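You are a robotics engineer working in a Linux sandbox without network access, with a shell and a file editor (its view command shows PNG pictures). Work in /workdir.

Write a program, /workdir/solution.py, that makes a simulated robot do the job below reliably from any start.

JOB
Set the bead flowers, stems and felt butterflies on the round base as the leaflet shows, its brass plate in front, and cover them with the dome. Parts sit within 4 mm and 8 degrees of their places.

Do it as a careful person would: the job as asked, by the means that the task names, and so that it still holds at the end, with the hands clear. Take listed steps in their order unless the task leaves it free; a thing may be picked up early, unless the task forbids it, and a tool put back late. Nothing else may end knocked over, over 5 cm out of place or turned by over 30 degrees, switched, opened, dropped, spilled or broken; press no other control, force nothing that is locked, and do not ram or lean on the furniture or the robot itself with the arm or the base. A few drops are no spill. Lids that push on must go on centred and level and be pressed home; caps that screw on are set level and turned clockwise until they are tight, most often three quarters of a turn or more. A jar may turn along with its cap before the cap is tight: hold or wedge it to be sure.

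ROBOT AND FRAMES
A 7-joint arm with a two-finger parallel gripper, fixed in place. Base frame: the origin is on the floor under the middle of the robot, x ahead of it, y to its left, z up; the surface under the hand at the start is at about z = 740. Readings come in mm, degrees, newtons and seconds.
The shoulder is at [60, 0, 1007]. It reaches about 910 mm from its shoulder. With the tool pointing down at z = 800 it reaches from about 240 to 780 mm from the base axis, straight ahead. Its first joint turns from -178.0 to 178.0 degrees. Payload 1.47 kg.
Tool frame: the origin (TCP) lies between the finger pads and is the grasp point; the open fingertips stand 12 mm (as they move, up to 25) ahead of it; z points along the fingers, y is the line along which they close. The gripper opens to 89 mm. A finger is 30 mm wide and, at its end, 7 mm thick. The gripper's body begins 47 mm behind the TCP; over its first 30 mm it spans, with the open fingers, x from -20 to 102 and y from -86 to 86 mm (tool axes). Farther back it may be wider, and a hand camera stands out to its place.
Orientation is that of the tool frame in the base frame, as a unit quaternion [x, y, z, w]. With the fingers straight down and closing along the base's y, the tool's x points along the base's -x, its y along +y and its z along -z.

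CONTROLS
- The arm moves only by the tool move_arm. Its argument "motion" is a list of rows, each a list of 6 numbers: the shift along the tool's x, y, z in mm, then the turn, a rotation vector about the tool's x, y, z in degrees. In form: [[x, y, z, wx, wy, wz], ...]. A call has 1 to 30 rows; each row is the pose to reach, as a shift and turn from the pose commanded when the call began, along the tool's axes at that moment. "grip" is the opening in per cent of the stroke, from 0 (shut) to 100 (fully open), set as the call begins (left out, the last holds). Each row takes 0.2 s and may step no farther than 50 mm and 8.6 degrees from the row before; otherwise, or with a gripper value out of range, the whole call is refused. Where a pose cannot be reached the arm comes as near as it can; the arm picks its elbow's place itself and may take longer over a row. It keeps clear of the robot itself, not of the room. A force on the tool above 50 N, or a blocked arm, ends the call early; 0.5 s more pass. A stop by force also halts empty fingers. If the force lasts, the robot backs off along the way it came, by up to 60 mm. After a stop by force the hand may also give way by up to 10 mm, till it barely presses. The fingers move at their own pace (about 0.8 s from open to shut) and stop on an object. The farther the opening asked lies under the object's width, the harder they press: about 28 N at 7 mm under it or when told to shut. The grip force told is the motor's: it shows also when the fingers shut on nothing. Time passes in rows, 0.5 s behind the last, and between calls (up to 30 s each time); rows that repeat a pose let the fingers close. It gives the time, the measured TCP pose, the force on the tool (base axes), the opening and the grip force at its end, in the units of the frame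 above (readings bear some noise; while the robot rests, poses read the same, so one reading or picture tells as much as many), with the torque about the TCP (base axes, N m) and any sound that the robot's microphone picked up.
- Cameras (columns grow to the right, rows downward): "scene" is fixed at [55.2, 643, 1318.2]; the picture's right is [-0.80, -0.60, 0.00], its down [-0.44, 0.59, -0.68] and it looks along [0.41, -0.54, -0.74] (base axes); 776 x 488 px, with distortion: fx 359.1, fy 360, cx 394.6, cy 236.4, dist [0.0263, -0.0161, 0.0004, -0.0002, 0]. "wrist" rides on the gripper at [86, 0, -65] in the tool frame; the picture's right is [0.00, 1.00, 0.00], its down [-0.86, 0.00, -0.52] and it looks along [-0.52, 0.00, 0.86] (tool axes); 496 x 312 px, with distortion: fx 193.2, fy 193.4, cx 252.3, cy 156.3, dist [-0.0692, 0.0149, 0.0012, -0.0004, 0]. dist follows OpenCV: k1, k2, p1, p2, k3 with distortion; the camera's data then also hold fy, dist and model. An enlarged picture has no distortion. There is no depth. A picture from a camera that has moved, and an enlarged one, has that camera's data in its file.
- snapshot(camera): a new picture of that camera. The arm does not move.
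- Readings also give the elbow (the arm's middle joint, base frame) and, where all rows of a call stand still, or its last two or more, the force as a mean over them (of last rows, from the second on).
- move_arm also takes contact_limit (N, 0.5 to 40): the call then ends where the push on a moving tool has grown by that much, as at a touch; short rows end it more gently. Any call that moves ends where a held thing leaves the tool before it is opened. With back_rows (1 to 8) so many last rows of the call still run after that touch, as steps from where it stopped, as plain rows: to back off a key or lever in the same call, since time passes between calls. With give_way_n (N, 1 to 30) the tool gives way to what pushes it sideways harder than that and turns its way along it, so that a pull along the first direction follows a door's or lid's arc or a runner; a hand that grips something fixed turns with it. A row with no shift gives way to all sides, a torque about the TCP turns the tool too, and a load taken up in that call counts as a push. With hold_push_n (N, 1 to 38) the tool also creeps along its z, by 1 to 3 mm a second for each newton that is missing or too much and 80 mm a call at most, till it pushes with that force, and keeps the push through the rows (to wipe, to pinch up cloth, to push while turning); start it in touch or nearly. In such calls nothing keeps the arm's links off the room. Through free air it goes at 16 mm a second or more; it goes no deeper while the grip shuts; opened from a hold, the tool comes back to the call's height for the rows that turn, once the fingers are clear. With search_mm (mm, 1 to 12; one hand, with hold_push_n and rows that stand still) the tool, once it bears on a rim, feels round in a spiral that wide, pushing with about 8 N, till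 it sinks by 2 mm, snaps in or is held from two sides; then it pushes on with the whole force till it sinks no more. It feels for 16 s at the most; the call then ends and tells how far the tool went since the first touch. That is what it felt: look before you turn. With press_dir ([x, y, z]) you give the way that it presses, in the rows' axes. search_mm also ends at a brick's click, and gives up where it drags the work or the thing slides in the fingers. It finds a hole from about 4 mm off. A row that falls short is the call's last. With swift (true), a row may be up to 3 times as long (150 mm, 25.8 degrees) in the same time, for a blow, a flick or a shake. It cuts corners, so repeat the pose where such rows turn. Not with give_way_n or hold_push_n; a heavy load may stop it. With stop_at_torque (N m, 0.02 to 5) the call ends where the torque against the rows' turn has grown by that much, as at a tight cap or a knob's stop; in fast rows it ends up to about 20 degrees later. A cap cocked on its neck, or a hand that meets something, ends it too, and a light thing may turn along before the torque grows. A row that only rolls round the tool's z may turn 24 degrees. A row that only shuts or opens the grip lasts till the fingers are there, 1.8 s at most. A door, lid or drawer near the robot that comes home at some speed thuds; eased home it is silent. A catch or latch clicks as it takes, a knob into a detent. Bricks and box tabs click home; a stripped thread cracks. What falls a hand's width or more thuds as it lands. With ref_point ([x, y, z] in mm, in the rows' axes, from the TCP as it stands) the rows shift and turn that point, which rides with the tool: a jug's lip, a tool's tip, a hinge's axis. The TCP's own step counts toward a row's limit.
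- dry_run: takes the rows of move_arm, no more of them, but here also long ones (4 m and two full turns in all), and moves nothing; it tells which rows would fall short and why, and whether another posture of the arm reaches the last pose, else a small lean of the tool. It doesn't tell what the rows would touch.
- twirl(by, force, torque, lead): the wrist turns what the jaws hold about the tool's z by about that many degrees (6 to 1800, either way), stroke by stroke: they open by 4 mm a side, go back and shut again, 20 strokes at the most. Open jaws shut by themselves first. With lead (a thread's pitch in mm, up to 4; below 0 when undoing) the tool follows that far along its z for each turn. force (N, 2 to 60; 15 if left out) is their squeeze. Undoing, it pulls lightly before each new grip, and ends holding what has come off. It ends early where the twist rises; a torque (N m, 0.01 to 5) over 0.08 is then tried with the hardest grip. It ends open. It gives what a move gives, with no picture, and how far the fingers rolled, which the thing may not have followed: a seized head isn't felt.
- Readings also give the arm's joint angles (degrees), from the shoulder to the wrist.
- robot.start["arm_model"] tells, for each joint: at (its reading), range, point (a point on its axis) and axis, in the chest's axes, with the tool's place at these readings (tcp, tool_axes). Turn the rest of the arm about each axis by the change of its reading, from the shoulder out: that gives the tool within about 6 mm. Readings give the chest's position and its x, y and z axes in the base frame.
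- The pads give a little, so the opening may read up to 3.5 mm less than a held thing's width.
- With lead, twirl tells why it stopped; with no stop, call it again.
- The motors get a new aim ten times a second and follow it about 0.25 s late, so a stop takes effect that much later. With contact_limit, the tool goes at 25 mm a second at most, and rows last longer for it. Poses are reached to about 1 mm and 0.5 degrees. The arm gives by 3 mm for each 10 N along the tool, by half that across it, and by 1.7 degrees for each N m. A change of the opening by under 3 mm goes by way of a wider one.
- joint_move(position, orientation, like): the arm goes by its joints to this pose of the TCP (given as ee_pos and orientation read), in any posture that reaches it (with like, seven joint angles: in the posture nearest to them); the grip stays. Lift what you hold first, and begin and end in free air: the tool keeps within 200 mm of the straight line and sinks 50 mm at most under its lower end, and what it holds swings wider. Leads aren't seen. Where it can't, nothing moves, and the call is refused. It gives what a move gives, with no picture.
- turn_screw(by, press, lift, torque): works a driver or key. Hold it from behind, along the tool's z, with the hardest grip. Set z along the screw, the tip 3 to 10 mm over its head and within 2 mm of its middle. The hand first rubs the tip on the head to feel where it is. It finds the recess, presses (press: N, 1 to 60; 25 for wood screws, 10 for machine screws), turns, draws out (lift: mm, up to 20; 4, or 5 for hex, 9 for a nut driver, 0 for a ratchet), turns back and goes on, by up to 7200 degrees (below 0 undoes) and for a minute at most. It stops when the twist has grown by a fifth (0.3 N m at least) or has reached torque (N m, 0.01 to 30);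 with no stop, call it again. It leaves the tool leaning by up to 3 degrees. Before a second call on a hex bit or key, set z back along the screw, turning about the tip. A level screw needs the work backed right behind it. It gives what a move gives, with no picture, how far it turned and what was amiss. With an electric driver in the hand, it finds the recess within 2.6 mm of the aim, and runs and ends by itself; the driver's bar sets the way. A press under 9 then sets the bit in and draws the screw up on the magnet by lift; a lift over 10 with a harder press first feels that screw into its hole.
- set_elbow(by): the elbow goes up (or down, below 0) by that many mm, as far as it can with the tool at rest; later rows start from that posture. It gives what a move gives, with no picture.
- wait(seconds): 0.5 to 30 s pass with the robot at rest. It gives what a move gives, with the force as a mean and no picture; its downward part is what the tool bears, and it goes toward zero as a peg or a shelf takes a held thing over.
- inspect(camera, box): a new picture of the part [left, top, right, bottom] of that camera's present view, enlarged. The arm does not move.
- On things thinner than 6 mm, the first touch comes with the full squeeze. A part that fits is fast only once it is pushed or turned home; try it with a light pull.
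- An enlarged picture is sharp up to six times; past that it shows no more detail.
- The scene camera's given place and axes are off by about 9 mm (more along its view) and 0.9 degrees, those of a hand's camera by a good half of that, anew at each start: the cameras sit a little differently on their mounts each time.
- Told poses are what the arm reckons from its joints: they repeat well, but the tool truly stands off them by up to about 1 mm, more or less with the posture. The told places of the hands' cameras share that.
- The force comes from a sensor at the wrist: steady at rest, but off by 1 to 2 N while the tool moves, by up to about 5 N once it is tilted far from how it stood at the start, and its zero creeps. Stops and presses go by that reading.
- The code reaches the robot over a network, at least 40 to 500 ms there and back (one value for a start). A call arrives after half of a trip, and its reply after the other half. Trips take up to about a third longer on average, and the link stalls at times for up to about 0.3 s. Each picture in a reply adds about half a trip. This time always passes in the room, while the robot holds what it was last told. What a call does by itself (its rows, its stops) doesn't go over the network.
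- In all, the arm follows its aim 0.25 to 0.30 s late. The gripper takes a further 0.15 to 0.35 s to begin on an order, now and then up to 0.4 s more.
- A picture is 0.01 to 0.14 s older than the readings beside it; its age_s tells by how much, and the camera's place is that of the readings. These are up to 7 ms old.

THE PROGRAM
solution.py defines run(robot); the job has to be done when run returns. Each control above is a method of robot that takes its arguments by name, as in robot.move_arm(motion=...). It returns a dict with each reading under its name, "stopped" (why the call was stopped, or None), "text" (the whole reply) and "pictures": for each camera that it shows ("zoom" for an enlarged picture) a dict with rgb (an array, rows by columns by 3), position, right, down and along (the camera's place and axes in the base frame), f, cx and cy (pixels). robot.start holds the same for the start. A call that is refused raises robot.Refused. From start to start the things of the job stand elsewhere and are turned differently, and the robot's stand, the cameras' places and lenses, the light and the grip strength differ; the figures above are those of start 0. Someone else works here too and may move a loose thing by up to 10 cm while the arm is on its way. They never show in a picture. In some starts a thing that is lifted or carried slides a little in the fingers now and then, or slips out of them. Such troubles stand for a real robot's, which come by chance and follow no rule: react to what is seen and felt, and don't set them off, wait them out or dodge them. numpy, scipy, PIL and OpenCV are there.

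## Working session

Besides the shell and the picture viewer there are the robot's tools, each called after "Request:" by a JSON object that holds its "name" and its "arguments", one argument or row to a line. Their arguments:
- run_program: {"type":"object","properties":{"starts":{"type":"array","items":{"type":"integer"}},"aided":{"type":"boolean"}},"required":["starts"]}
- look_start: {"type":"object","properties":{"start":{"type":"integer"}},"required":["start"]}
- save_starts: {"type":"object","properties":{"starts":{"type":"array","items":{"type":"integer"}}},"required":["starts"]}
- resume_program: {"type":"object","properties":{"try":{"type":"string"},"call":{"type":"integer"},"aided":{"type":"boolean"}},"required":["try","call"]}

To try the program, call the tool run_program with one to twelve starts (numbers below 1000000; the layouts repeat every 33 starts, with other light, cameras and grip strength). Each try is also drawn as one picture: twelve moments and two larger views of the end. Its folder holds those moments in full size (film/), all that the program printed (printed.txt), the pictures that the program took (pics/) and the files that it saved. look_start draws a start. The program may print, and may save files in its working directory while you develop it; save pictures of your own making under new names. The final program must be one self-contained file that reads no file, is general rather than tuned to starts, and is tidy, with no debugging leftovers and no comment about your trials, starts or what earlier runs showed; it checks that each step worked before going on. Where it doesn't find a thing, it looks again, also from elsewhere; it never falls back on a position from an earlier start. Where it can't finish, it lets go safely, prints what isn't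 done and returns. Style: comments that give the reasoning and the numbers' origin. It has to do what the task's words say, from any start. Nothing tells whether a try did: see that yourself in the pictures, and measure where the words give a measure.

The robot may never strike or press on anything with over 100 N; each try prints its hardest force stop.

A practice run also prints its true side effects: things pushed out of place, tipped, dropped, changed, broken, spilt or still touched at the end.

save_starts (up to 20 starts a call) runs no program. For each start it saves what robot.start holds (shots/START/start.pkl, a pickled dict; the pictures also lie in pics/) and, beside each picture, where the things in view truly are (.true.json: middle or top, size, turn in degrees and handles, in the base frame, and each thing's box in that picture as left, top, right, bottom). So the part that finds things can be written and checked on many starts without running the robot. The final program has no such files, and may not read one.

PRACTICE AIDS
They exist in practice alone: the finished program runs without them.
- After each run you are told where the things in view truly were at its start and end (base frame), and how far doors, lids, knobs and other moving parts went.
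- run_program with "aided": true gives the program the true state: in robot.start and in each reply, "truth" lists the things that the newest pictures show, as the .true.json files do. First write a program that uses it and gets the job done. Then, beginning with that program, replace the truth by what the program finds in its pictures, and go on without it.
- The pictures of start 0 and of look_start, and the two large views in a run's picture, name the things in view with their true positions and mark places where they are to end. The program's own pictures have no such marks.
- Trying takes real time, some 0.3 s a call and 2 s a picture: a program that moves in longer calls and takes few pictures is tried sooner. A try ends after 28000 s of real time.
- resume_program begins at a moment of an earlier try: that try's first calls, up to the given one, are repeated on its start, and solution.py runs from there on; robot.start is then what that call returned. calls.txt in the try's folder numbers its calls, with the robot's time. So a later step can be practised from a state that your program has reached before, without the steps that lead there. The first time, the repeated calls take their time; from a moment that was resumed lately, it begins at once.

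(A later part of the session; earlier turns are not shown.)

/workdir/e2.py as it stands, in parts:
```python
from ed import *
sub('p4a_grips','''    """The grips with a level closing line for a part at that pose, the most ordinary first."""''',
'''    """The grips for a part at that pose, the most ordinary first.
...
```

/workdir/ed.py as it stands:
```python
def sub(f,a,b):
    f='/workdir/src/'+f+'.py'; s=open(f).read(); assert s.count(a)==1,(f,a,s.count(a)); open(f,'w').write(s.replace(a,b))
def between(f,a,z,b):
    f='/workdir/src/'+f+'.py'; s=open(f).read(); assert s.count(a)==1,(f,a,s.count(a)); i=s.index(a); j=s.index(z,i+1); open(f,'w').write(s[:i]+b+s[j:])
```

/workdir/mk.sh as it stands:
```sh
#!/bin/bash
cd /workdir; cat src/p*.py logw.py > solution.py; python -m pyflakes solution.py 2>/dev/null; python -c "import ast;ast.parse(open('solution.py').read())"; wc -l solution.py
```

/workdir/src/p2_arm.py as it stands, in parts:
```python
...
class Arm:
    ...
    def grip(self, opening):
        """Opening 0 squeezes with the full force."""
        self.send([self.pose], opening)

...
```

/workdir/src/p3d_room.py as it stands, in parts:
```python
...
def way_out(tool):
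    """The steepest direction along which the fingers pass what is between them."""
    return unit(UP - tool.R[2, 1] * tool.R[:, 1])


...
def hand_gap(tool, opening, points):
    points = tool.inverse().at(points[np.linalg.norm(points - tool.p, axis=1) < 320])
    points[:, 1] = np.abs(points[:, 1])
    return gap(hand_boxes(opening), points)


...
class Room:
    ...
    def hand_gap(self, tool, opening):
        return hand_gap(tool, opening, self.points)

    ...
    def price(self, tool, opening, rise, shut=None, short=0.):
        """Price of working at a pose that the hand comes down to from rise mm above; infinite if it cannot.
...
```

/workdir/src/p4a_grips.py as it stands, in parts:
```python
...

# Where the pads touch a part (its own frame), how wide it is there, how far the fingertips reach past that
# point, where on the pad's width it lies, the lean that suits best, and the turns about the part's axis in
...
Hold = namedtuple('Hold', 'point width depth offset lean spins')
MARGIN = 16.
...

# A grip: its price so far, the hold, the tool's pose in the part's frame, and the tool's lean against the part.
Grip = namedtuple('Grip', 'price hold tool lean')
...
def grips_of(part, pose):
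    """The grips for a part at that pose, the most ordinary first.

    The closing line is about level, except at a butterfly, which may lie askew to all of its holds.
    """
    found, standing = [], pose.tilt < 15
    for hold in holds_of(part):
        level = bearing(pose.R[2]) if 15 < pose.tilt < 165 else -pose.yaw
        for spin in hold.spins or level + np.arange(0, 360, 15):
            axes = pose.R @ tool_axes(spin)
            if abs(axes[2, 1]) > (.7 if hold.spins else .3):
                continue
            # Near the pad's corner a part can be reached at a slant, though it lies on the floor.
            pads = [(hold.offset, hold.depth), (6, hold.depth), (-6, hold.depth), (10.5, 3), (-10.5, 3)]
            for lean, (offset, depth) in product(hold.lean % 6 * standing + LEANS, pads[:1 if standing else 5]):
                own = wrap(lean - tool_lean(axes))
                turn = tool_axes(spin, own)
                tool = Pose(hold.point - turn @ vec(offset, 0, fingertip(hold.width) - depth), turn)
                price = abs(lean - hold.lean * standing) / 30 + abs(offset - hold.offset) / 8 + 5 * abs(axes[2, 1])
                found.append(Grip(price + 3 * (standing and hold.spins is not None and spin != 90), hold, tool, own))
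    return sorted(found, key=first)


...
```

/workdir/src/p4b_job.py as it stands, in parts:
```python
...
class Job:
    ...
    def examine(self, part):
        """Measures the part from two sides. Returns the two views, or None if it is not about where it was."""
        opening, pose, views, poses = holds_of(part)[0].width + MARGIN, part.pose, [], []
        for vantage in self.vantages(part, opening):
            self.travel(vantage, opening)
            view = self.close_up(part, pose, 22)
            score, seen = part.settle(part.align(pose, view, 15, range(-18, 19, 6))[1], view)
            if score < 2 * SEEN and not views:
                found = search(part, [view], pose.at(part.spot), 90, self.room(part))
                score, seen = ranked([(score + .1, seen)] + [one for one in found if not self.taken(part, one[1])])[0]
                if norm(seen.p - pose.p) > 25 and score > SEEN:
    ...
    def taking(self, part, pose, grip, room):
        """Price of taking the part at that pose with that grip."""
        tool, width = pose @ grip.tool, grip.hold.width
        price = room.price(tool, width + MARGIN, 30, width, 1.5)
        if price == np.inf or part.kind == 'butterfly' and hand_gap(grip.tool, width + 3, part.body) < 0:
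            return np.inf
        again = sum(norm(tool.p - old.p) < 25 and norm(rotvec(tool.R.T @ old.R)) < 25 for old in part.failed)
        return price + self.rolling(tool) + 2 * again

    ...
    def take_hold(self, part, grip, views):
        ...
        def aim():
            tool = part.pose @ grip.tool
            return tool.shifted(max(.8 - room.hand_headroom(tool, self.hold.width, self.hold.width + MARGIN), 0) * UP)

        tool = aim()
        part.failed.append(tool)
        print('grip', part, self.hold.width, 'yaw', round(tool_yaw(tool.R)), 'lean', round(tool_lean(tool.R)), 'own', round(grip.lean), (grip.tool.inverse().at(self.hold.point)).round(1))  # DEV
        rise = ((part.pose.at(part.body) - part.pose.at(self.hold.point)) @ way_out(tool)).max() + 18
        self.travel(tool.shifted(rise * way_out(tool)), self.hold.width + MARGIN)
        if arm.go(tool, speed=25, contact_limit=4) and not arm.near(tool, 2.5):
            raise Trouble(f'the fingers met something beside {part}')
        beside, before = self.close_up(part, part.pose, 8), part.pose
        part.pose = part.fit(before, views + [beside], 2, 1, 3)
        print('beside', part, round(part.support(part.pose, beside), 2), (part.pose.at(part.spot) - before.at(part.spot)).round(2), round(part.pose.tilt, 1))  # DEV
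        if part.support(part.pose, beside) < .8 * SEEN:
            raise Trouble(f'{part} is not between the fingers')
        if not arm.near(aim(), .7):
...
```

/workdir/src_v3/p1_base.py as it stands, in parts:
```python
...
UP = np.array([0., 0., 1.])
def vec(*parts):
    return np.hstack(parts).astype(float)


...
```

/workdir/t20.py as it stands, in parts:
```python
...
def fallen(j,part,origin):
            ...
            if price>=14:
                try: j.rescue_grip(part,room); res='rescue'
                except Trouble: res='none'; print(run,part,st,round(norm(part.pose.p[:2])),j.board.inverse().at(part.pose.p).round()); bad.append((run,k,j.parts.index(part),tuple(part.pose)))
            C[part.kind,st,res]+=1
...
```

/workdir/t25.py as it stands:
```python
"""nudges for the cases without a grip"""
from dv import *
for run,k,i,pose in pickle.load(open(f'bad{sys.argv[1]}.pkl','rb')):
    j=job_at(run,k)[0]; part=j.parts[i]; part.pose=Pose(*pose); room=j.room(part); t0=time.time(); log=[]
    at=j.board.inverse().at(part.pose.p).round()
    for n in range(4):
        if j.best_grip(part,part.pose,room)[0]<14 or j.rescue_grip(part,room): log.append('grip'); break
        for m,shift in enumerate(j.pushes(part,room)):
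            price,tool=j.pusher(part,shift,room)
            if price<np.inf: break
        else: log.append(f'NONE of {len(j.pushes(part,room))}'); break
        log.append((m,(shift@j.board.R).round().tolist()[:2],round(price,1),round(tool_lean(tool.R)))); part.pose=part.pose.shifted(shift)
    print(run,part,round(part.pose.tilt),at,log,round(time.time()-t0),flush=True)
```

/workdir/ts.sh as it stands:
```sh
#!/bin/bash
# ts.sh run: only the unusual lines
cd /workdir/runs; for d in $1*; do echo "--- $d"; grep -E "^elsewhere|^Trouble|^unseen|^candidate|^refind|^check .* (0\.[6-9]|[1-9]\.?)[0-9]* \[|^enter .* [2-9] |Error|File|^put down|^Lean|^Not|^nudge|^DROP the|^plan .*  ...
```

```bash
cd /workdir && sed -i "s/                try: j.rescue_grip(part,room); res='rescue'/                res='rescue' if j.rescue_grip(part,room) else 'none'/; s/                except Trouble: res='none'; print/                if res=='none': print/" t20.py && (time python t20.py 1 > o1.txt & python t20.py 2 > o2.txt; wait); grep "^(" o1.txt o2.txt; (python t25.py 1 > o1.txt & python t25.py 2 > o2.txt; wait); cat o1.txt o2.txt
```

```text
o1.txt:('butterfly', (-61, 0, 0), 'none') 1
o1.txt:('butterfly', (-61, 0, 0), 'rescue') 9
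o1.txt:('butterfly', (0, -52, 0), 'none') 2
o1.txt:('butterfly', (0, -52, 0), 'rescue') 10
o1.txt:('butterfly', (0, 52, 0), 'none') 1
o1.txt:('butterfly', (0, 52, 0), 'rescue') 15
o1.txt:('butterfly', (59, 0, 0), 'rescue') 5
o1.txt:('butterfly', (180, 0, 0), 'rescue') 11
o1.txt:('flower', (56, 0, 0), 'direct') 20
o1.txt:('flower', (56, 0, 0), 'none') 7
o1.txt:('flower', (56, 0, 0), 'rescue') 6
o1.txt:('flower', (90, 0, 0), 'direct') 4
o1.txt:('flower', (90, 0, 0), 'none') 1
o1.txt:('flower', (90, 0, 0), 'rescue') 2
o1.txt:('flower', (180, 0, 0), 'rescue') 20
o1.txt:('stem', (87, 0, 0), 'direct') 17
o1.txt:('stem', (87, 0, 0), 'none') 19
o1.txt:('stem', (87, 0, 0), 'rescue') 21
o2.txt:('butterfly', (-61, 0, 0), 'none') 1
o2.txt:('butterfly', (-61, 0, 0), 'rescue') 4
o2.txt:('butterfly', (0, -52, 0), 'none') 3
o2.txt:('butterfly', (0, -52, 0), 'rescue') 12
o2.txt:('butterfly', (0, 52, 0), 'rescue') 10
o2.txt:('butterfly', (59, 0, 0), 'none') 2
o2.txt:('butterfly', (59, 0, 0), 'rescue') 5
o2.txt:('butterfly', (180, 0, 0), 'rescue') 17
o2.txt:('flower', (56, 0, 0), 'direct') 27
o2.txt:('flower', (56, 0, 0), 'none') 3
o2.txt:('flower', (56, 0, 0), 'rescue') 9
o2.txt:('flower', (90, 0, 0), 'direct') 2
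o2.txt:('flower', (90, 0, 0), 'none') 1
o2.txt:('flower', (90, 0, 0), 'rescue') 3
o2.txt:('flower', (180, 0, 0), 'none') 1
o2.txt:('flower', (180, 0, 0), 'rescue') 14
o2.txt:('stem', (87, 0, 0), 'direct') 20
o2.txt:('stem', (87, 0, 0), 'none') 14
o2.txt:('stem', (87, 0, 0), 'rescue') 23
017_start11 the red flower 56 [147. -29.   3.] [(1, [-29.0, 8.0], np.float64(2.2), 15), 'grip'] 4
017_start11 the short stem 87 [-134. -133.    6.] [(0, [106.0, 28.0], np.float64(2.2), 15), 'grip'] 1
017_start11 the orange butterfly 61 [-250.  149.    8.] [(14, [-29.0, 8.0], np.float64(11.9), -45), (3, [70.0, -0.0], np.float64(12.4), -45), 'NONE of 14'] 9
017_start13 the red flower 56 [265. -62.   2.] [(10, [-29.0, 8.0], np.float64(8.7), 30), (0, [70.0, -0.0], np.float64(3.1), 15), 'grip'] 5
017_start13 the short stem 87 [-171. -144.    5.] [(0, [106.0, 28.0], np.float64(2.3), 15), 'grip'] 1
017_start13 the short stem 87 [-273. -139.    5.] [(0, [-77.0, 21.0], np.float64(1.4), 0), 'grip'] 1
017_start13 the short stem 87 [-213. -123.    5.] [(0, [70.0, -0.0], np.float64(1.5), 15), 'grip'] 1
017_start13 the medium stem 87 [-262. -121.    4.] [(0, [-100.0, 0.0], np.float64(2.1), 30), 'grip'] 1
017_start13 the long stem 87 [-70. -64.   3.] [(0, [69.0, -40.0], np.float64(1.6), 0), 'grip'] 1
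017_start13 the long stem 87 [-92. -34.   3.] [(0, [58.0, -16.0], np.float64(1.7), -15), 'grip'] 1
017_start13 the long stem 87 [-112.  -60.    3.] [(2, [43.0, 25.0], np.float64(8.6), -60), 'grip'] 1
017_start0 the red flower 56 [109. -86.   3.] [(0, [-69.0, -40.0], np.float64(3.1), -30), 'grip'] 2
017_start0 the red flower 56 [241. -57.   3.] [(0, [-97.0, 26.0], np.float64(3.1), 15), 'grip'] 2
017_start0 the short stem 87 [-249.  -40.    6.] ['NONE of 33'] 15
017_start0 the medium stem 87 [-257. -116.    4.] [(0, [-90.0, -0.0], np.float64(1.6), 15), 'grip'] 1
017_start0 the long stem 87 [ -73. -133.    4.] [(0, [50.0, 0.0], np.float64(1.9), 30), 'grip'] 1
017_start14 the yellow flower 56 [311. -43.   3.] [(6, [40.0, 0.0], np.float64(10.6), -60), 'grip'] 5
017_start14 the short stem 87 [-176. -116.    6.] [(0, [-110.0, -0.0], np.float64(1.7), 15), 'grip'] 1
017_start14 the long stem 87 [-260.  -50.    4.] [(0, [35.0, 20.0], np.float64(2.5), -30), 'grip'] 1
017_start15 the red flower 90 [156. -61.  15.] [(2, [-80.0, 0.0], np.float64(1.7), 15), 'grip'] 1
017_start15 the red flower 56 [ 185. -122.    3.] [(0, [30.0, -0.0], np.float64(11.3), -60), 'grip'] 3
017_start15 the short stem 87 [-122.  -53.    6.] [(0, [58.0, -16.0], np.float64(3.7), -45), 'grip'] 1
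017_start15 the medium stem 87 [-309. -145.    4.] [(0, [-50.0, 0.0], np.float64(0.9), 0), 'grip'] 1
017_start15 the long stem 87 [  -9. -186.   -7.] [(0, [-30.0, 0.0], np.float64(1.6), -15), (0, [-30.0, 0.0], np.float64(1.9), 0), (0, [-30.0, 0.0], np.float64(1.9), 0), (0, [-30.0, 0.0], np.float64(1.9), 0)] 3
017_start9 the red flower 56 [254.  -3.   2.] ['NONE of 20'] 10
017_start9 the medium stem 87 [-184. -151.    4.] [(0, [-90.0, -0.0], np.float64(1.7), 15), 'grip'] 1
017_start9 the medium stem 87 [-292.  -32.    4.] [(0, [-70.0, -0.0], np.float64(0.9), 0), 'grip'] 1
017_start9 the medium stem 87 [-258.   61.    4.] ['NONE of 40'] 13
017_start9 the orange butterfly 52 [-268.  124.    5.] [(12, [30.0, 0.0], np.float64(2.4), -30), 'NONE of 12'] 5
017_start9 the purple butterfly 52 [-243.  141.    5.] [(10, [-21.0, -21.0], np.float64(3.1), -30), (2, [-55.0, -95.0], np.float64(1.9), -30), 'grip'] 3
017_start9 the purple butterfly 52 [-207.  128.    5.] [(2, [71.0, -71.0], np.float64(2.6), -30), 'grip'] 1
017_start11 the pink flower 90 [205. -68.  16.] [(0, [-58.0, 16.0], np.float64(2.6), 30), 'grip'] 2
017_start11 the short stem 87 [-154.  -78.    6.] ['NONE of 26'] 4
017_start11 the short stem 87 [-177. -141.    6.] [(0, [90.0, -0.0], np.float64(1.7), 15), 'grip'] 1
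017_start11 the medium stem 87 [-155.  -79.    5.] [(24, [30.0, -0.0], np.float64(7.6), -60), (24, [-30.0, 0.0], np.float64(5.6), -45), (24, [30.0, -0.0], np.float64(7.6), -60), (24, [-30.0, 0.0], np.float64(5.6), -45)] 19
017_start11 the orange butterfly 52 [-330.   58.    6.] [(3, [64.0, -64.0], np.float64(6.4), -45), 'grip'] 2
017_start11 the orange butterfly 61 [-222.  104.    8.] [(16, [29.0, -8.0], np.float64(3.8), -30), 'NONE of 27'] 12
017_start11 the purple butterfly 52 [-159.  104.    6.] [(0, [-0.0, -110.0], np.float64(4.5), -30), 'grip'] 1
017_start13 the red flower 180 [258. -16.  32.] ['NONE of 20'] 10
017_start13 the red flower 56 [263. -14.   2.] ['NONE of 22'] 8
017_start13 the short stem 87 [-220.  -73.    5.] [(0, [-68.0, 18.0], np.float64(9.3), -15), 'grip'] 1
017_start13 the medium stem 87 [-234. -167.    4.] [(0, [-48.0, 13.0], np.float64(1.1), 0), 'grip'] 1
017_start13 the long stem 87 [-220.  -76.    3.] [(6, [60.0, -0.0], np.float64(3.0), -30), 'grip'] 2
017_start13 the orange butterfly 59 [-311.  121.    7.] [(0, [-0.0, -110.0], np.float64(2.4), -30), 'grip'] 1
017_start0 the long stem 87 [ -91. -107.    4.] [(0, [87.0, 23.0], np.float64(1.2), 0), 'grip'] 1
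017_start14 the red flower 56 [211. -71.   3.] [(9, [-30.0, -0.0], np.float64(1.7), 15), (16, [30.0, 0.0], np.float64(5.1), -45), (9, [-30.0, -0.0], np.float64(1.7), 15), (16, [30.0, 0.0], np.float64(5.1), -45)] 11
017_start14 the short stem 87 [-206. -116.    6.] [(0, [70.0, 0.0], np.float64(1.8), 15), 'grip'] 0
017_start14 the short stem 87 [-221.  -73.    6.] [(8, [-110.0, -0.0], np.float64(2.5), 15), 'grip'] 2
017_start14 the short stem 87 [-208.  -28.    6.] [(0, [-80.0, -0.0], np.float64(5.4), -15), 'grip'] 1
017_start14 the medium stem 87 [-245.  -77.    5.] [(0, [-60.0, -0.0], np.float64(5.3), -60), 'grip'] 1
017_start15 the medium stem 87 [-303.  -32.    4.] [(0, [-48.0, 13.0], np.float64(4.1), -45), 'grip'] 1
017_start9 the pink flower 56 [174. -72.   2.] [(0, [-77.0, -21.0], np.float64(3.6), -45), 'grip'] 1
017_start9 the long stem 87 [-112.  -89.    3.] [(0, [35.0, 35.0], np.float64(5.8), -60), 'grip'] 0
017_start9 the long stem 87 [-148.   41.    3.] [(4, [35.0, 20.0], np.float64(8.5), -45), 'grip'] 3
017_start9 the orange butterfly 52 [-319.  130.    5.] [(8, [-15.0, -26.0], np.float64(10.0), -45), 'grip'] 2
017_start9 the orange butterfly 59 [-241.   56.    7.] [(2, [87.0, -23.0], np.float64(2.5), -15), 'grip'] 2
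real	2m18.282s
user	2m16.839s
sys	0m0.325s
```

```bash
cd /workdir && cat > e3.py <<'E'
from ed import *
between('p4a_grips',"# Where the pads touch a part","# A grip: its price",'''class Hold(namedtuple('Hold', 'point width depth offset lean spins')):
    """A way to hold a part.

    It tells where the pads touch the part (its own frame), how wide it is there, how far the fingertips reach
    past that point, where on the pad's width that lies, the lean that suits best, and the turns about the
    part's axis in which it can be held so (None: any).
    """

    @property
    def opening(self):
        """How wide the fingers come in; narrowly at a bare rod, which is only taken where room is short."""
        return self.width + (16 if self.width > 10 else 9)


def holds_of(part):
    """The first is the one by which the part is set; the others only serve to fetch it when it has fallen."""
    if part.kind == 'butterfly':
        # By the fore wings' tips, near the pads' front edge so that they pass the long stem; the lean lets the
        # camera see the socket from behind. Then by the hind wings' tips, along either wing, and by the socket.
        return [Hold(vec(0, 19.5, 32), 61.5, 7.5, -7, 22, (90, 270)), Hold(vec(0, -13, 30.5), 50.5, 5, 0, 0, (90, 270)),
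                *(Hold(vec(x, .4, 29), 46.8, 9, 0, 0, (0, 180)) for x in (22.5, -22.5)),
                Hold(5.5 * UP, 13.6, 4, 0, 0, (0, 90, 180, 270))]
    if part.kind == 'stem':
        # By the bead, or anywhere along the rod so that the pads stay off the bead.
        return [Hold(part.spot, 13.4, 5, 0, 0, None),
                *(Hold(z * UP, 5.8, 3, 0, 0, None) for z in np.arange(part.spot[2] - 23, 5, -25))]
    # At a lean, a flower's head leaves its pin in view.
    return [Hold(22.5 * UP, 30.8, 4.7, 0, 12, None) if part.kind == 'flower' else Hold(151 * UP, 28, 8, 0, 0, None)]


''')
sub('p4a_grips',"    for hold in holds_of(part):\n","    for rank, hold in enumerate(holds_of(part)):\n")
sub('p4a_grips',"found.append(Grip(price + 3 * (standing and hold.spins is not None and spin != 90), hold, tool, own))",
"""price += 3 * (standing and hold.spins is not None and spin != 90) + 2 * (part.has_pin and rank > 0)
                found.append(Grip(price, hold, tool, own))""")
sub('p4b_job',"holds_of(part)[0].width + MARGIN, part.pose","holds_of(part)[0].opening, part.pose")
sub('p4b_job',"room.price(tool, width + MARGIN, 30","room.price(tool, grip.hold.opening, 30")
sub('p4b_job',"self.hold.width, self.hold.width + MARGIN)","self.hold.width, self.hold.opening)")
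sub('p4b_job',"way_out(tool)), self.hold.width + MARGIN)","way_out(tool)), self.hold.opening)")
sub('p4b_job',"if price == np.inf or part.kind == 'butterfly' and hand_gap(grip.tool, width + 3, part.body) < 0:","if price == np.inf or part.kind != 'dome' and hand_gap(grip.tool, width + 3, part.body) < 0:")
E
python e3.py; grep -n MARGIN src/*.py;  (python t20.py 1 > o1.txt & python t20.py 2 > o2.txt; wait); grep -h "^('[sf]" o1.txt o2.txt
```

```text
('flower', (56, 0, 0), 'direct') 20
('flower', (56, 0, 0), 'none') 7
('flower', (56, 0, 0), 'rescue') 6
('flower', (90, 0, 0), 'direct') 4
('flower', (90, 0, 0), 'none') 1
('flower', (90, 0, 0), 'rescue') 2
('flower', (180, 0, 0), 'rescue') 20
('stem', (87, 0, 0), 'direct') 17
('stem', (87, 0, 0), 'none') 6
('stem', (87, 0, 0), 'rescue') 34
('flower', (56, 0, 0), 'direct') 27
('flower', (56, 0, 0), 'none') 3
('flower', (56, 0, 0), 'rescue') 9
('flower', (90, 0, 0), 'direct') 2
('flower', (90, 0, 0), 'none') 1
('flower', (90, 0, 0), 'rescue') 3
('flower', (180, 0, 0), 'none') 1
('flower', (180, 0, 0), 'rescue') 14
('stem', (87, 0, 0), 'direct') 20
('stem', (87, 0, 0), 'none') 7
('stem', (87, 0, 0), 'rescue') 30
```

```bash
cd /workdir && rm -f drops.txt && ./mk.sh && du -sh runs && df -h . | tail -1
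```

```text
2074 solution.py
3.8G	runs
/dev/vda        252G  5.3G   76G   7% /
```

Request:
{"name": "run_program", "arguments": {
  "starts": [48,49,50,51,52,53,54,55,66,67,69,71],
  "aided": true
}}

```text
start 48: the program ran to its end; ended at 727 s after 356 calls; force stops 0; side effects: none; picture: runs/020_start48/film.png
truly, at the start (base frame, mm): round walnut base middle [520.0, 343.0, 765.0], turned -45.0 degrees; red bead flower middle [569.0, 88.0, 765.0], turned -45.0 degrees; yellow bead flower middle [615.0, 43.0, 765.0], turned -45.0 degrees; pink bead flower middle [513.0, 122.0, 765.0], turned 124.0 degrees; short brass stem middle [272.0, 385.0, 776.0], turned -45.0 degrees; orange felt butterfly middle [354.0, 587.0, 781.0], turned -45.0 degrees; medium brass stem middle [233.0, 424.0, 788.0], turned -45.0 degrees; blue felt butterfly middle [322.0, 470.0, 781.0], turned -45.0 degrees; long brass stem middle [311.0, 347.0, 800.0], turned -45.0 degrees; purple felt butterfly middle [435.0, 506.0, 781.0], turned -45.0 degrees; clear display dome middle [693.0, 177.0, 831.0], turned -45.0 degrees; grey bead board middle [484.0, 308.0, 757.0], turned -45.0 degrees
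truly, at the end (base frame, mm): round walnut base middle [520.0, 343.0, 765.0], turned -45.0 degrees; red bead flower middle [482.0, 305.0, 780.0], turned -15.0 degrees; yellow bead flower middle [509.0, 403.0, 780.0], turned 1.0 degrees; pink bead flower middle [580.0, 332.0, 780.0], turned 140.0 degrees; short brass stem middle [533.0, 305.0, 790.0], turned -60.0 degrees; orange felt butterfly middle [532.0, 304.0, 822.0], turned -45.0 degrees; medium brass stem middle [482.0, 356.0, 802.0], turned -93.0 degrees; blue felt butterfly middle [482.0, 356.0, 846.0], turned -45.0 degrees; long brass stem middle [535.0, 359.0, 815.0], turned -60.0 degrees; purple felt butterfly middle [535.0, 359.0, 871.0], turned -45.0 degrees; clear display dome middle [520.0, 343.0, 853.0], turned -45.0 degrees; grey bead board middle [484.0, 308.0, 757.0], turned -45.0 degrees; dome display leaflet middle [731.0, 469.0, 873.0], turned -47.0 degrees
Done: all parts are set and covered.

start 49: the program ran to its end; ended at 618 s after 385 calls; force stops 0; side effects: none; picture: runs/020_start49/film.png
truly, at the start (base frame, mm): round walnut base middle [378.0, 484.0, 765.0], turned -45.0 degrees; red bead flower middle [428.0, 230.0, 765.0], turned -45.0 degrees; yellow bead flower middle [474.0, 184.0, 765.0], turned -45.0 degrees; pink bead flower middle [382.0, 276.0, 765.0], turned -45.0 degrees; short brass stem middle [131.0, 527.0, 776.0], turned -45.0 degrees; orange felt butterfly middle [212.0, 728.0, 781.0], turned -45.0 degrees; medium brass stem middle [92.0, 566.0, 788.0], turned -45.0 degrees; blue felt butterfly middle [180.0, 612.0, 781.0], turned -45.0 degrees; long brass stem middle [170.0, 488.0, 800.0], turned -45.0 degrees; purple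 felt butterfly middle [293.0, 647.0, 781.0], turned -45.0 degrees; clear display dome middle [551.0, 318.0, 831.0], turned -45.0 degrees
truly, at the end (base frame, mm): round walnut base middle [378.0, 484.0, 765.0], turned -45.0 degrees; red bead flower middle [341.0, 447.0, 780.0], turned -15.0 degrees; yellow bead flower middle [368.0, 545.0, 780.0], turned 15.0 degrees; pink bead flower middle [438.0, 474.0, 780.0], turned -45.0 degrees; orange felt butterfly middle [391.0, 447.0, 822.0], turned -45.0 degrees; blue felt butterfly middle [340.0, 497.0, 846.0], turned -45.0 degrees; purple felt butterfly middle [394.0, 500.0, 871.0], turned -45.0 degrees; clear display dome middle [379.0, 485.0, 853.0], turned -15.0 degrees; grey bead board middle [343.0, 449.0, 757.0], turned -45.0 degrees; dome display leaflet middle [517.0, 672.0, 873.0], turned -49.0 degrees
Trouble: a move ended early (stopped in row 9: the held thing left the tool; the commanded pose is now the measured one)
Done: all parts are set and covered.

start 50: the program ran to its end; ended at 630 s after 344 calls; force stops 0; side effects: none; picture: runs/020_start50/film.png
truly, at the start (base frame, mm): round walnut base middle [414.0, 449.0, 765.0], turned -45.0 degrees; red bead flower middle [463.0, 195.0, 765.0], turned -45.0 degrees; yellow bead flower middle [509.0, 149.0, 765.0], turned -45.0 degrees; pink bead flower middle [417.0, 240.0, 765.0], turned -45.0 degrees; short brass stem middle [166.0, 491.0, 776.0], turned -45.0 degrees; orange felt butterfly middle [247.0, 693.0, 781.0], turned -45.0 degrees; medium brass stem middle [127.0, 530.0, 788.0], turned -45.0 degrees; blue felt butterfly middle [216.0, 576.0, 781.0], turned -45.0 degrees; long brass stem middle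 [205.0, 453.0, 800.0], turned -45.0 degrees; purple felt butterfly middle [329.0, 612.0, 781.0], turned -45.0 degrees; clear display dome middle [587.0, 283.0, 831.0], turned -45.0 degrees; grey bead board middle [378.0, 414.0, 757.0], turned -45.0 degrees
truly, at the end (base frame, mm): round walnut base middle [414.0, 449.0, 765.0], turned -45.0 degrees; red bead flower middle [376.0, 412.0, 780.0], turned -30.0 degrees; yellow bead flower middle [403.0, 509.0, 780.0], turned 15.0 degrees; pink bead flower middle [473.0, 438.0, 780.0], turned 15.0 degrees; orange felt butterfly middle [427.0, 411.0, 822.0], turned -45.0 degrees; blue felt butterfly middle [376.0, 462.0, 846.0], turned -45.0 degrees; purple felt butterfly middle [429.0, 465.0, 871.0], turned -45.0 degrees; clear display dome middle [413.0, 449.0, 853.0], turned -30.0 degrees; grey bead board middle [378.0, 414.0, 757.0], turned -45.0 degrees; dome display leaflet middle [569.0, 616.0, 873.0], turned -48.0 degrees
Done: all parts are set and covered.

start 51: the program ran to its end; ended at 639 s after 386 calls; force stops 0; side effects: none; picture: runs/020_start51/film.png
truly, at the start (base frame, mm): round walnut base middle [402.0, 462.0, 765.0], turned 50.0 degrees; red bead flower middle [498.0, 230.0, 765.0], turned -45.0 degrees; yellow bead flower middle [544.0, 184.0, 765.0], turned -45.0 degrees; pink bead flower middle [453.0, 276.0, 765.0], turned -45.0 degrees; short brass stem middle [201.0, 527.0, 776.0], turned -45.0 degrees; orange felt butterfly middle [283.0, 728.0, 781.0], turned -45.0 degrees; medium brass stem middle [163.0, 566.0, 788.0], turned -45.0 degrees; blue felt butterfly middle [251.0, 612.0, 781.0], turned -45.0 degrees; long brass stem middle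 [240.0, 488.0, 800.0], turned -45.0 degrees; purple felt butterfly middle [364.0, 647.0, 781.0], turned -45.0 degrees; clear display dome middle [622.0, 318.0, 831.0], turned -45.0 degrees
truly, at the end (base frame, mm): round walnut base middle [404.0, 467.0, 765.0], turned -45.0 degrees; red bead flower middle [366.0, 429.0, 780.0], turned -115.0 degrees; yellow bead flower middle [393.0, 527.0, 780.0], turned -86.0 degrees; pink bead flower middle [465.0, 456.0, 780.0], turned -115.0 degrees; orange felt butterfly middle [417.0, 428.0, 822.0], turned -46.0 degrees; blue felt butterfly middle [366.0, 479.0, 846.0], turned -45.0 degrees; purple felt butterfly middle [420.0, 482.0, 871.0], turned -45.0 degrees; clear display dome middle [405.0, 467.0, 853.0], turned -12.0 degrees; grey bead board middle [414.0, 449.0, 757.0], turned -45.0 degrees; dome display leaflet middle [586.0, 665.0, 873.0], turned -43.0 degrees
Done: all parts are set and covered.

start 52: the program ran to its end; ended at 628 s after 344 calls; force stops 0; side effects: none; picture: runs/020_start52/film.png
truly, at the start (base frame, mm): round walnut base middle [425.0, 399.0, 765.0], turned -39.0 degrees; red bead flower middle [533.0, 186.0, 765.0], turned -44.0 degrees; yellow bead flower middle [585.0, 161.0, 765.0], turned -21.0 degrees; pink bead flower middle [487.0, 231.0, 765.0], turned -44.0 degrees; short brass stem middle [231.0, 478.0, 776.0], turned -44.0 degrees; orange felt butterfly middle [309.0, 681.0, 781.0], turned -44.0 degrees; medium brass stem middle [192.0, 516.0, 788.0], turned -44.0 degrees; blue felt butterfly middle [280.0, 564.0, 781.0], turned -44.0 degrees; long brass stem middle [271.0, 440.0, 800.0], turned -44.0 degrees; purple felt butterfly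 middle [392.0, 601.0, 781.0], turned -44.0 degrees; clear display dome middle [656.0, 276.0, 831.0], turned -44.0 degrees
truly, at the end (base frame, mm): round walnut base middle [426.0, 400.0, 765.0], turned -44.0 degrees; red bead flower middle [388.0, 361.0, 780.0], turned -28.0 degrees; yellow bead flower middle [414.0, 459.0, 780.0], turned 26.0 degrees; pink bead flower middle [486.0, 391.0, 780.0], turned -28.0 degrees; orange felt butterfly middle [439.0, 362.0, 822.0], turned -44.0 degrees; medium brass stem middle [387.0, 412.0, 802.0], turned -73.0 degrees; blue felt butterfly middle [388.0, 412.0, 846.0], turned -45.0 degrees; long brass stem middle [441.0, 415.0, 815.0], turned -60.0 degrees; purple felt butterfly middle [441.0, 416.0, 871.0], turned -45.0 degrees; clear display dome middle [426.0, 400.0, 853.0], turned -21.0 degrees; grey bead board middle [445.0, 404.0, 757.0], turned -44.0 degrees; dome display leaflet middle [611.0, 659.0, 873.0], turned -43.0 degrees
Done: all parts are set and covered.

start 53: the program ran to its end; ended at 926 s after 499 calls; force stops 0; side effects: none; picture: runs/020_start53/film.png
truly, at the start (base frame, mm): round walnut base middle [449.0, 414.0, 765.0], turned -45.0 degrees; red bead flower middle [498.0, 159.0, 765.0], turned -45.0 degrees; yellow bead flower middle [544.0, 113.0, 765.0], turned -45.0 degrees; pink bead flower middle [453.0, 205.0, 765.0], turned -45.0 degrees; short brass stem middle [201.0, 456.0, 776.0], turned -45.0 degrees; orange felt butterfly middle [283.0, 658.0, 781.0], turned -45.0 degrees; medium brass stem middle [163.0, 495.0, 788.0], turned -45.0 degrees; blue felt butterfly middle [251.0, 541.0, 781.0], turned -45.0 degrees; long brass stem middle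 [240.0, 417.0, 800.0], turned -45.0 degrees; purple felt butterfly middle [364.0, 576.0, 781.0], turned -45.0 degrees; clear display dome middle [622.0, 248.0, 831.0], turned -45.0 degrees; grey bead board middle [414.0, 378.0, 757.0], turned -45.0 degrees; dome display leaflet middle [646.0, 547.0, 873.0], turned -46.0 degrees
truly, at the end (base frame, mm): round walnut base middle [449.0, 414.0, 765.0], turned -45.0 degrees; red bead flower middle [411.0, 376.0, 780.0], turned -30.0 degrees; yellow bead flower middle [438.0, 474.0, 780.0], turned -178.0 degrees; pink bead flower middle [509.0, 403.0, 780.0], turned -57.0 degrees; short brass stem middle [462.0, 376.0, 790.0], turned -58.0 degrees; orange felt butterfly middle [462.0, 377.0, 822.0], turned -46.0 degrees; medium brass stem middle [410.0, 427.0, 802.0], turned 148.0 degrees; blue felt butterfly middle [411.0, 426.0, 846.0], turned -46.0 degrees; long brass stem middle [465.0, 429.0, 815.0], turned -62.0 degrees; purple felt butterfly middle [465.0, 429.0, 871.0], turned -45.0 degrees; clear display dome middle [450.0, 414.0, 853.0], turned -14.0 degrees; grey bead board middle [414.0, 378.0, 757.0], turned -45.0 degrees; dome display leaflet middle [646.0, 547.0, 873.0], turned -46.0 degrees
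Trouble: a move ended early (stopped in row 1: the held thing left the tool; the commanded pose is now the measured one)
Trouble: the yellow flower is not between the fingers
Trouble: a move ended early (stopped in row 1: the held thing left the tool; the commanded pose is now the measured one)
Trouble: a move ended early (stopped in row 11: the held thing left the tool; the commanded pose is now the measured one)
Trouble: a move ended early (stopped in row 7: the held thing left the tool; the commanded pose is now the measured one)
Done: all parts are set and covered.

start 54: the program ran to its end; ended at 685 s after 399 calls; force stops 0; side effects: none; picture: runs/020_start54/film.png
truly, at the start (base frame, mm): round walnut base middle [414.0, 449.0, 765.0], turned -45.0 degrees; red bead flower middle [463.0, 195.0, 765.0], turned -45.0 degrees; yellow bead flower middle [509.0, 149.0, 765.0], turned -45.0 degrees; pink bead flower middle [423.0, 260.0, 765.0], turned 149.0 degrees; short brass stem middle [166.0, 491.0, 776.0], turned -45.0 degrees; orange felt butterfly middle [247.0, 693.0, 781.0], turned -45.0 degrees; medium brass stem middle [127.0, 530.0, 788.0], turned -45.0 degrees; blue felt butterfly middle [216.0, 576.0, 781.0], turned -45.0 degrees; long brass stem middle [205.0, 453.0, 800.0], turned -45.0 degrees; purple felt butterfly middle [329.0, 612.0, 781.0], turned -45.0 degrees; clear display dome middle [587.0, 283.0, 831.0], turned -45.0 degrees
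truly, at the end (base frame, mm): round walnut base middle [414.0, 449.0, 765.0], turned -45.0 degrees; red bead flower middle [376.0, 412.0, 780.0], turned -30.0 degrees; yellow bead flower middle [403.0, 509.0, 780.0], turned 15.0 degrees; pink bead flower middle [474.0, 438.0, 780.0], turned 150.0 degrees; short brass stem middle [427.0, 411.0, 790.0], turned -54.0 degrees; orange felt butterfly middle [427.0, 411.0, 822.0], turned -45.0 degrees; medium brass stem middle [375.0, 462.0, 802.0], turned -64.0 degrees; blue felt butterfly middle [376.0, 462.0, 846.0], turned -45.0 degrees; long brass stem middle [429.0, 465.0, 815.0], turned -81.0 degrees; purple felt butterfly middle [429.0, 465.0, 871.0], turned -45.0 degrees; clear display dome middle [415.0, 449.0, 853.0], turned -33.0 degrees; grey bead board middle [378.0, 414.0, 757.0], turned -45.0 degrees; dome display leaflet middle [583.0, 616.0, 873.0], turned -45.0 degrees
Trouble: a move ended early (stopped in row 1: the held thing left the tool; the commanded pose is now the measured one)
Done: all parts are set and covered.

start 55: the program ran to its end; ended at 700 s after 413 calls; force stops 0; side effects: none; picture: runs/020_start55/film.png
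truly, at the start (base frame, mm): round walnut base middle [555.0, 378.0, 765.0], turned -45.0 degrees; red bead flower middle [605.0, 124.0, 765.0], turned -45.0 degrees; yellow bead flower middle [651.0, 78.0, 765.0], turned -45.0 degrees; pink bead flower middle [559.0, 170.0, 765.0], turned -45.0 degrees; short brass stem middle [308.0, 421.0, 776.0], turned -45.0 degrees; orange felt butterfly middle [389.0, 622.0, 781.0], turned -45.0 degrees; medium brass stem middle [269.0, 460.0, 788.0], turned -45.0 degrees; blue felt butterfly middle [357.0, 506.0, 781.0], turned -45.0 degrees; long brass stem middle [346.0, 382.0, 800.0], turned -45.0 degrees; purple felt butterfly middle [470.0, 541.0, 781.0], turned -45.0 degrees; clear display dome middle [728.0, 212.0, 831.0], turned -45.0 degrees
truly, at the end (base frame, mm): round walnut base middle [555.0, 378.0, 765.0], turned -45.0 degrees; red bead flower middle [518.0, 341.0, 780.0], turned 0.0 degrees; yellow bead flower middle [544.0, 439.0, 780.0], turned 0.0 degrees; pink bead flower middle [615.0, 368.0, 780.0], turned -31.0 degrees; short brass stem middle [568.0, 341.0, 790.0], turned -56.0 degrees; orange felt butterfly middle [568.0, 341.0, 822.0], turned -45.0 degrees; medium brass stem middle [517.0, 391.0, 802.0], turned -61.0 degrees; blue felt butterfly middle [517.0, 391.0, 846.0], turned -45.0 degrees; long brass stem middle [570.0, 394.0, 815.0], turned -64.0 degrees; purple felt butterfly middle [571.0, 394.0, 871.0], turned -45.0 degrees; clear display dome middle [555.0, 379.0, 853.0], turned -35.0 degrees; grey bead board middle [520.0, 343.0, 757.0], turned -45.0 degrees; dome display leaflet middle [704.0, 557.0, 873.0], turned -45.0 degrees
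Trouble: a move ended early (stopped in row 14: the held thing left the tool; the commanded pose is now the measured one)
Trouble: a move ended early (stopped in row 7: the held thing left the tool; the commanded pose is now the measured one)
Done: all parts are set and covered.

start 66: the program ran to its end; ended at 583 s after 342 calls; force stops 0; side effects: none; picture: runs/020_start66/film.png
truly, at the start (base frame, mm): round walnut base middle [449.0, 414.0, 765.0], turned -45.0 degrees; red bead flower middle [498.0, 159.0, 765.0], turned -45.0 degrees; yellow bead flower middle [544.0, 113.0, 765.0], turned -45.0 degrees; pink bead flower middle [436.0, 213.0, 765.0], turned -139.0 degrees; short brass stem middle [201.0, 456.0, 776.0], turned -45.0 degrees; orange felt butterfly middle [283.0, 658.0, 781.0], turned -45.0 degrees; medium brass stem middle [163.0, 495.0, 788.0], turned -45.0 degrees; blue felt butterfly middle [251.0, 541.0, 781.0], turned -45.0 degrees; long brass stem middle [240.0, 417.0, 800.0], turned -45.0 degrees; purple felt butterfly middle [364.0, 576.0, 781.0], turned -45.0 degrees; clear display dome middle [622.0, 248.0, 831.0], turned -45.0 degrees; grey bead board middle [414.0, 378.0, 757.0], turned -45.0 degrees
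truly, at the end (base frame, mm): round walnut base middle [449.0, 414.0, 765.0], turned -45.0 degrees; red bead flower middle [411.0, 376.0, 780.0], turned -30.0 degrees; yellow bead flower middle [439.0, 473.0, 780.0], turned 16.0 degrees; pink bead flower middle [509.0, 403.0, 780.0], turned -120.0 degrees; orange felt butterfly middle [461.0, 376.0, 822.0], turned -46.0 degrees; medium brass stem middle [411.0, 427.0, 802.0], turned -73.0 degrees; blue felt butterfly middle [411.0, 427.0, 846.0], turned -45.0 degrees; long brass stem middle [465.0, 429.0, 815.0], turned -79.0 degrees; purple felt butterfly middle [465.0, 429.0, 871.0], turned -45.0 degrees; clear display dome middle [451.0, 414.0, 853.0], turned -30.0 degrees; grey bead board middle [414.0, 378.0, 757.0], turned -45.0 degrees; dome display leaflet middle [587.0, 593.0, 873.0], turned -44.0 degrees
Done: all parts are set and covered.

start 67: the program ran to its end; ended at 559 s after 337 calls; force stops 0; side effects: none; picture: runs/020_start67/film.png
truly, at the start (base frame, mm): round walnut base middle [449.0, 414.0, 765.0], turned -45.0 degrees; red bead flower middle [498.0, 159.0, 765.0], turned -45.0 degrees; yellow bead flower middle [544.0, 113.0, 765.0], turned -45.0 degrees; pink bead flower middle [453.0, 205.0, 765.0], turned -45.0 degrees; short brass stem middle [201.0, 456.0, 776.0], turned -45.0 degrees; orange felt butterfly middle [283.0, 658.0, 781.0], turned -45.0 degrees; medium brass stem middle [163.0, 495.0, 788.0], turned -45.0 degrees; blue felt butterfly middle [251.0, 541.0, 781.0], turned -45.0 degrees; long brass stem middle [240.0, 417.0, 800.0], turned -45.0 degrees; purple felt butterfly middle [364.0, 576.0, 781.0], turned -45.0 degrees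; clear display dome middle [631.0, 230.0, 831.0], turned 38.0 degrees; grey bead board middle [414.0, 378.0, 757.0], turned -45.0 degrees
truly, at the end (base frame, mm): round walnut base middle [449.0, 414.0, 765.0], turned -45.0 degrees; red bead flower middle [412.0, 376.0, 780.0], turned -15.0 degrees; yellow bead flower middle [438.0, 474.0, 780.0], turned 15.0 degrees; pink bead flower middle [509.0, 403.0, 780.0], turned -15.0 degrees; orange felt butterfly middle [462.0, 376.0, 822.0], turned -45.0 degrees; medium brass stem middle [411.0, 427.0, 802.0], turned -74.0 degrees; blue felt butterfly middle [411.0, 427.0, 846.0], turned -45.0 degrees; long brass stem middle [465.0, 429.0, 815.0], turned -63.0 degrees; purple felt butterfly middle [465.0, 429.0, 871.0], turned -45.0 degrees; clear display dome middle [450.0, 413.0, 853.0], turned 53.0 degrees; grey bead board middle [414.0, 378.0, 757.0], turned -45.0 degrees; dome display leaflet middle [637.0, 558.0, 873.0], turned -46.0 degrees
Done: all parts are set and covered.

start 69: the program ran to its end; ended at 707 s after 370 calls; force stops 0; side effects: none; picture: runs/020_start69/film.png
truly, at the start (base frame, mm): round walnut base middle [449.0, 343.0, 765.0], turned -45.0 degrees; red bead flower middle [499.0, 88.0, 765.0], turned -45.0 degrees; yellow bead flower middle [544.0, 43.0, 765.0], turned -45.0 degrees; pink bead flower middle [442.0, 142.0, 765.0], turned 179.0 degrees; short brass stem middle [201.0, 385.0, 776.0], turned -45.0 degrees; orange felt butterfly middle [283.0, 587.0, 781.0], turned -45.0 degrees; medium brass stem middle [163.0, 424.0, 788.0], turned -45.0 degrees; blue felt butterfly middle [251.0, 470.0, 781.0], turned -45.0 degrees; long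 brass stem middle [240.0, 347.0, 800.0], turned -45.0 degrees; purple felt butterfly middle [364.0, 506.0, 781.0], turned -45.0 degrees; clear display dome middle [622.0, 177.0, 831.0], turned -45.0 degrees; grey bead board middle [414.0, 308.0, 757.0], turned -45.0 degrees
truly, at the end (base frame, mm): round walnut base middle [449.0, 343.0, 765.0], turned -45.0 degrees; red bead flower middle [412.0, 305.0, 780.0], turned -15.0 degrees; yellow bead flower middle [439.0, 403.0, 780.0], turned 0.0 degrees; pink bead flower middle [509.0, 333.0, 780.0], turned -136.0 degrees; short brass stem middle [461.0, 305.0, 790.0], turned -61.0 degrees; orange felt butterfly middle [461.0, 305.0, 822.0], turned -45.0 degrees; medium brass stem middle [410.0, 356.0, 802.0], turned -93.0 degrees; blue felt butterfly middle [410.0, 356.0, 846.0], turned -45.0 degrees; long brass stem middle [465.0, 359.0, 815.0], turned -68.0 degrees; purple felt butterfly middle [465.0, 359.0, 871.0], turned -45.0 degrees; clear display dome middle [450.0, 343.0, 853.0], turned -30.0 degrees; grey bead board middle [414.0, 308.0, 757.0], turned -45.0 degrees; dome display leaflet middle [661.0, 465.0, 873.0], turned -43.0 degrees
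Trouble: a move ended early (stopped in row 2: the held thing left the tool; the commanded pose is now the measured one)
Done: all parts are set and covered.

start 71: the program ran to its end; ended at 709 s after 368 calls; force stops 0; side effects: none; picture: runs/020_start71/film.png
truly, at the start (base frame, mm): round walnut base middle [414.0, 378.0, 765.0], turned -45.0 degrees; red bead flower middle [463.0, 124.0, 765.0], turned -45.0 degrees; yellow bead flower middle [509.0, 78.0, 765.0], turned -45.0 degrees; pink bead flower middle [417.0, 170.0, 765.0], turned -45.0 degrees; short brass stem middle [166.0, 421.0, 776.0], turned -45.0 degrees; orange felt butterfly middle [247.0, 622.0, 781.0], turned -45.0 degrees; medium brass stem middle [127.0, 460.0, 788.0], turned -45.0 degrees; blue felt butterfly middle [216.0, 506.0, 781.0], turned -45.0 degrees; long brass stem middle [205.0, 382.0, 800.0], turned -45.0 degrees; purple felt butterfly middle [329.0, 541.0, 781.0], turned -45.0 degrees; clear display dome middle [587.0, 212.0, 831.0], turned -45.0 degrees; grey bead board middle [378.0, 343.0, 757.0], turned -45.0 degrees; dome display leaflet middle [552.0, 569.0, 873.0], turned -42.0 degrees
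truly, at the end (base frame, mm): round walnut base middle [414.0, 378.0, 765.0], turned -45.0 degrees; red bead flower middle [376.0, 341.0, 780.0], turned 0.0 degrees; yellow bead flower middle [403.0, 439.0, 780.0], turned 0.0 degrees; pink bead flower middle [474.0, 368.0, 780.0], turned 15.0 degrees; orange felt butterfly middle [426.0, 341.0, 822.0], turned -45.0 degrees; blue felt butterfly middle [376.0, 392.0, 846.0], turned -45.0 degrees; purple felt butterfly middle [430.0, 394.0, 871.0], turned -45.0 degrees; clear display dome middle [413.0, 379.0, 853.0], turned -30.0 degrees; grey bead board middle [378.0, 343.0, 757.0], turned -45.0 degrees; dome display leaflet middle [552.0, 569.0, 873.0], turned -42.0 degrees
Trouble: a move ended early (it fell short)
Done: all parts are set and covered.
```

```bash
cd /workdir && python tf.py 020 && ./ts.sh 020 14
```

```text
020_start48 | turn 0 | red 0.7/0 | yel 0.4/0 | pin 0.4/0 | sho 0.3/0 | med 0.3/0 | lon 0.7/0 | ora 1.1/0/0 | blu 0.3/0/0 | pur 0.7/0/0 | dom 0.0/0
020_start49 | turn 0 | red 0.7/0 | yel 1.1/0 | pin 0.6/0 | sho 0.3/0 | med 0.3/0 | lon 0.6/0 | ora 1.2/0/0 | blu 0.3/0/0 | pur 0.6/0/0 | dom 1.4/0
   moved long brass stem calls 157 158 [173. 488. 800.] [164. 488. 800.] tilt 8
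020_start50 | turn 0 | red 0.7/0 | yel 0.4/0 | pin 1.2/0 | sho 0.8/0 | med 0.9/0 | lon 0.8/0 | ora 0.3/0/0 | blu 0.3/0/0 | pur 0.7/0/0 | dom 1.0/0
020_start51 | turn 0 | red 0.7/0 | yel 0.4/0 | pin 1.0/0 | sho 0.9/0 | med 0.8/0 | lon 0.7/0 | ora 0.9/0/-1 | blu 0.8/0/0 | pur 0.7/0/0 | dom 1.0/0
   moved pink bead flower calls 123 124 [408. 523. 780.] [430. 517. 780.] tilt 0
   moved yellow bead flower calls 141 142 [360. 506. 780.] [378. 522. 780.] tilt 0
020_start52 | turn 0 | red 1.5/0 | yel 1.0/0 | pin 0.6/0 | sho 0.4/0 | med 0.6/0 | lon 0.9/0 | ora 0.4/0/0 | blu 0.4/0/-1 | pur 0.3/0/-1 | dom 0.0/0
020_start53 | turn 0 | red 0.7/0 | yel 0.4/0 | pin 0.4/0 | sho 0.3/0 | med 0.9/0 | lon 0.7/0 | ora 1.2/0/-1 | blu 0.8/0/-1 | pur 0.7/0/0 | dom 1.0/0
   moved pink bead flower calls 161 162 [453. 205. 787.] [453. 205. 765.] tilt 0
   moved clear display dome calls 464 465 [622. 248. 853.] [623. 248. 831.] tilt 0
020_start54 | turn 0 | red 0.7/0 | yel 0.4/0 | pin 0.4/0 | sho 0.3/0 | med 0.9/0 | lon 0.7/0 | ora 0.3/0/0 | blu 0.3/0/0 | pur 0.7/0/0 | dom 1.0/0
020_start55 | turn 0 | red 0.7/0 | yel 1.0/0 | pin 0.6/0 | sho 1.2/0 | med 0.3/0 | lon 0.7/0 | ora 1.2/0/0 | blu 0.3/0/0 | pur 0.6/0/0 | dom 1.0/0
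   moved clear display dome calls 370 371 [728. 212. 831.] [704. 230. 831.] tilt 0
020_start66 | turn 0 | red 0.7/0 | yel 1.3/0 | pin 0.4/0 | sho 0.8/0 | med 0.3/0 | lon 0.7/0 | ora 0.8/0/-1 | blu 0.3/0/0 | pur 0.7/0/0 | dom 2.0/0
020_start67 | turn 0 | red 0.7/0 | yel 0.4/0 | pin 0.4/0 | sho 0.3/0 | med 0.3/0 | lon 0.7/0 | ora 0.3/0/0 | blu 0.3/0/0 | pur 0.7/0/0 | dom 1.4/0
020_start69 | turn 0 | red 0.7/0 | yel 0.6/0 | pin 0.6/0 | sho 0.8/0 | med 0.9/0 | lon 0.6/0 | ora 0.8/0/0 | blu 0.9/0/0 | pur 0.6/0/0 | dom 1.0/0
   moved long brass stem calls 196 197 [240. 346. 822.] [241. 347. 800.] tilt 0
   moved clear display dome calls 335 336 [622. 177. 831.] [608. 150. 831.] tilt 0
020_start71 | turn 0 | red 0.7/0 | yel 1.0/0 | pin 0.6/0 | sho 1.4/0 | med 1.3/0 | lon 0.7/0 | ora 1.4/0/0 | blu 1.3/0/0 | pur 0.6/0/0 | dom 1.4/0
--- 020_start48
check the purple butterfly 1.16 [ 2.4  4.  -0.2] [-0.9  1.  -0.7]
--- 020_start49
Trouble: a move ended early (stopped in row 9: the held thing left the tool; the commanded pose is now the measured one)
unseen the short stem 0.17
candidate the short stem [171.5 502.1 753.5] 80
examine the short stem [0.86 0.93] [173.  503.8 755.1] 82.6 49.1
plan the short stem 10.08
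--- 020_start50
--- 020_start51
check the medium stem 0.76 [1.3 2.7 0.3] [-2.6  1.4  0. ]
--- 020_start52
--- 020_start53
Trouble: a move ended early (stopped in row 1: the held thing left the tool; the commanded pose is now the measured one)
unseen the yellow flower 0.1
candidate the yellow flower [453.7 578.  750. ] 1
examine the yellow flower [0.8  0.69] [440.3 569.8 745.6] 49.4 118.5
plan the yellow flower inf
Trouble: the yellow flower is not between the fingers
examine the yellow flower [0.91 0.96] [460.3 586.3 740.6] 28.4 -78.7
plan the yellow flower inf
put down the yellow flower [275. 341. 752.] 56 0.8
examine the yellow flower [0.96 0.95] [275.2 340.5 750.5] 50.8 45.2
Trouble: a move ended early (stopped in row 1: the held thing left the tool; the commanded pose is now the measured one)
Trouble: a move ended early (stopped in row 11: the held thing left the tool; the commanded pose is now the measured one)
unseen the medium stem 0.2
candidate the medium stem [241.9 458.7 749. ] 82
--- 020_start54
Trouble: a move ended early (stopped in row 1: the held thing left the tool; the commanded pose is now the measured one)
check the blue butterfly 1.02 [ 2.3  3.3 -0.6] [-1.5  1.8 -0.1]
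check the blue butterfly 1.25 [ 2.8  4.  -1.1] [-2.2  2.   0.2]
check the purple butterfly 0.78 [1.5 2.7 0.3] [-0.7  0.6 -0.1]
--- 020_start55
Trouble: a move ended early (stopped in row 14: the held thing left the tool; the commanded pose is now the measured one)
elsewhere the orange butterfly 0.57 [408.1 584.9 786.7] 178
examine the orange butterfly [0.63 0.74] [408.3 584.5 784.9] 175.6 -139.9
plan the orange butterfly inf
put down the orange butterfly [357. 332. 770.] 80 -3.2
examine the orange butterfly [0.84 0.79] [353.8 333.2 754.5] 52.5 64.5
plan the orange butterfly inf
put down the orange butterfly [414. 282. 752.] 0 -20.3
Trouble: a move ended early (stopped in row 7: the held thing left the tool; the commanded pose is now the measured one)
--- 020_start66
check the long stem 0.6 [-0.2  1.3  2. ] [-0.6  0.   0. ]
--- 020_start67
--- 020_start69
Trouble: a move ended early (stopped in row 2: the held thing left the tool; the commanded pose is now the measured one)
elsewhere the dome 0.84 [608.7 151.7 750.2] 0
--- 020_start71
Trouble: a move ended early (it fell short)
put down the orange butterfly [274. 408. 751.] 0 -7.4
```

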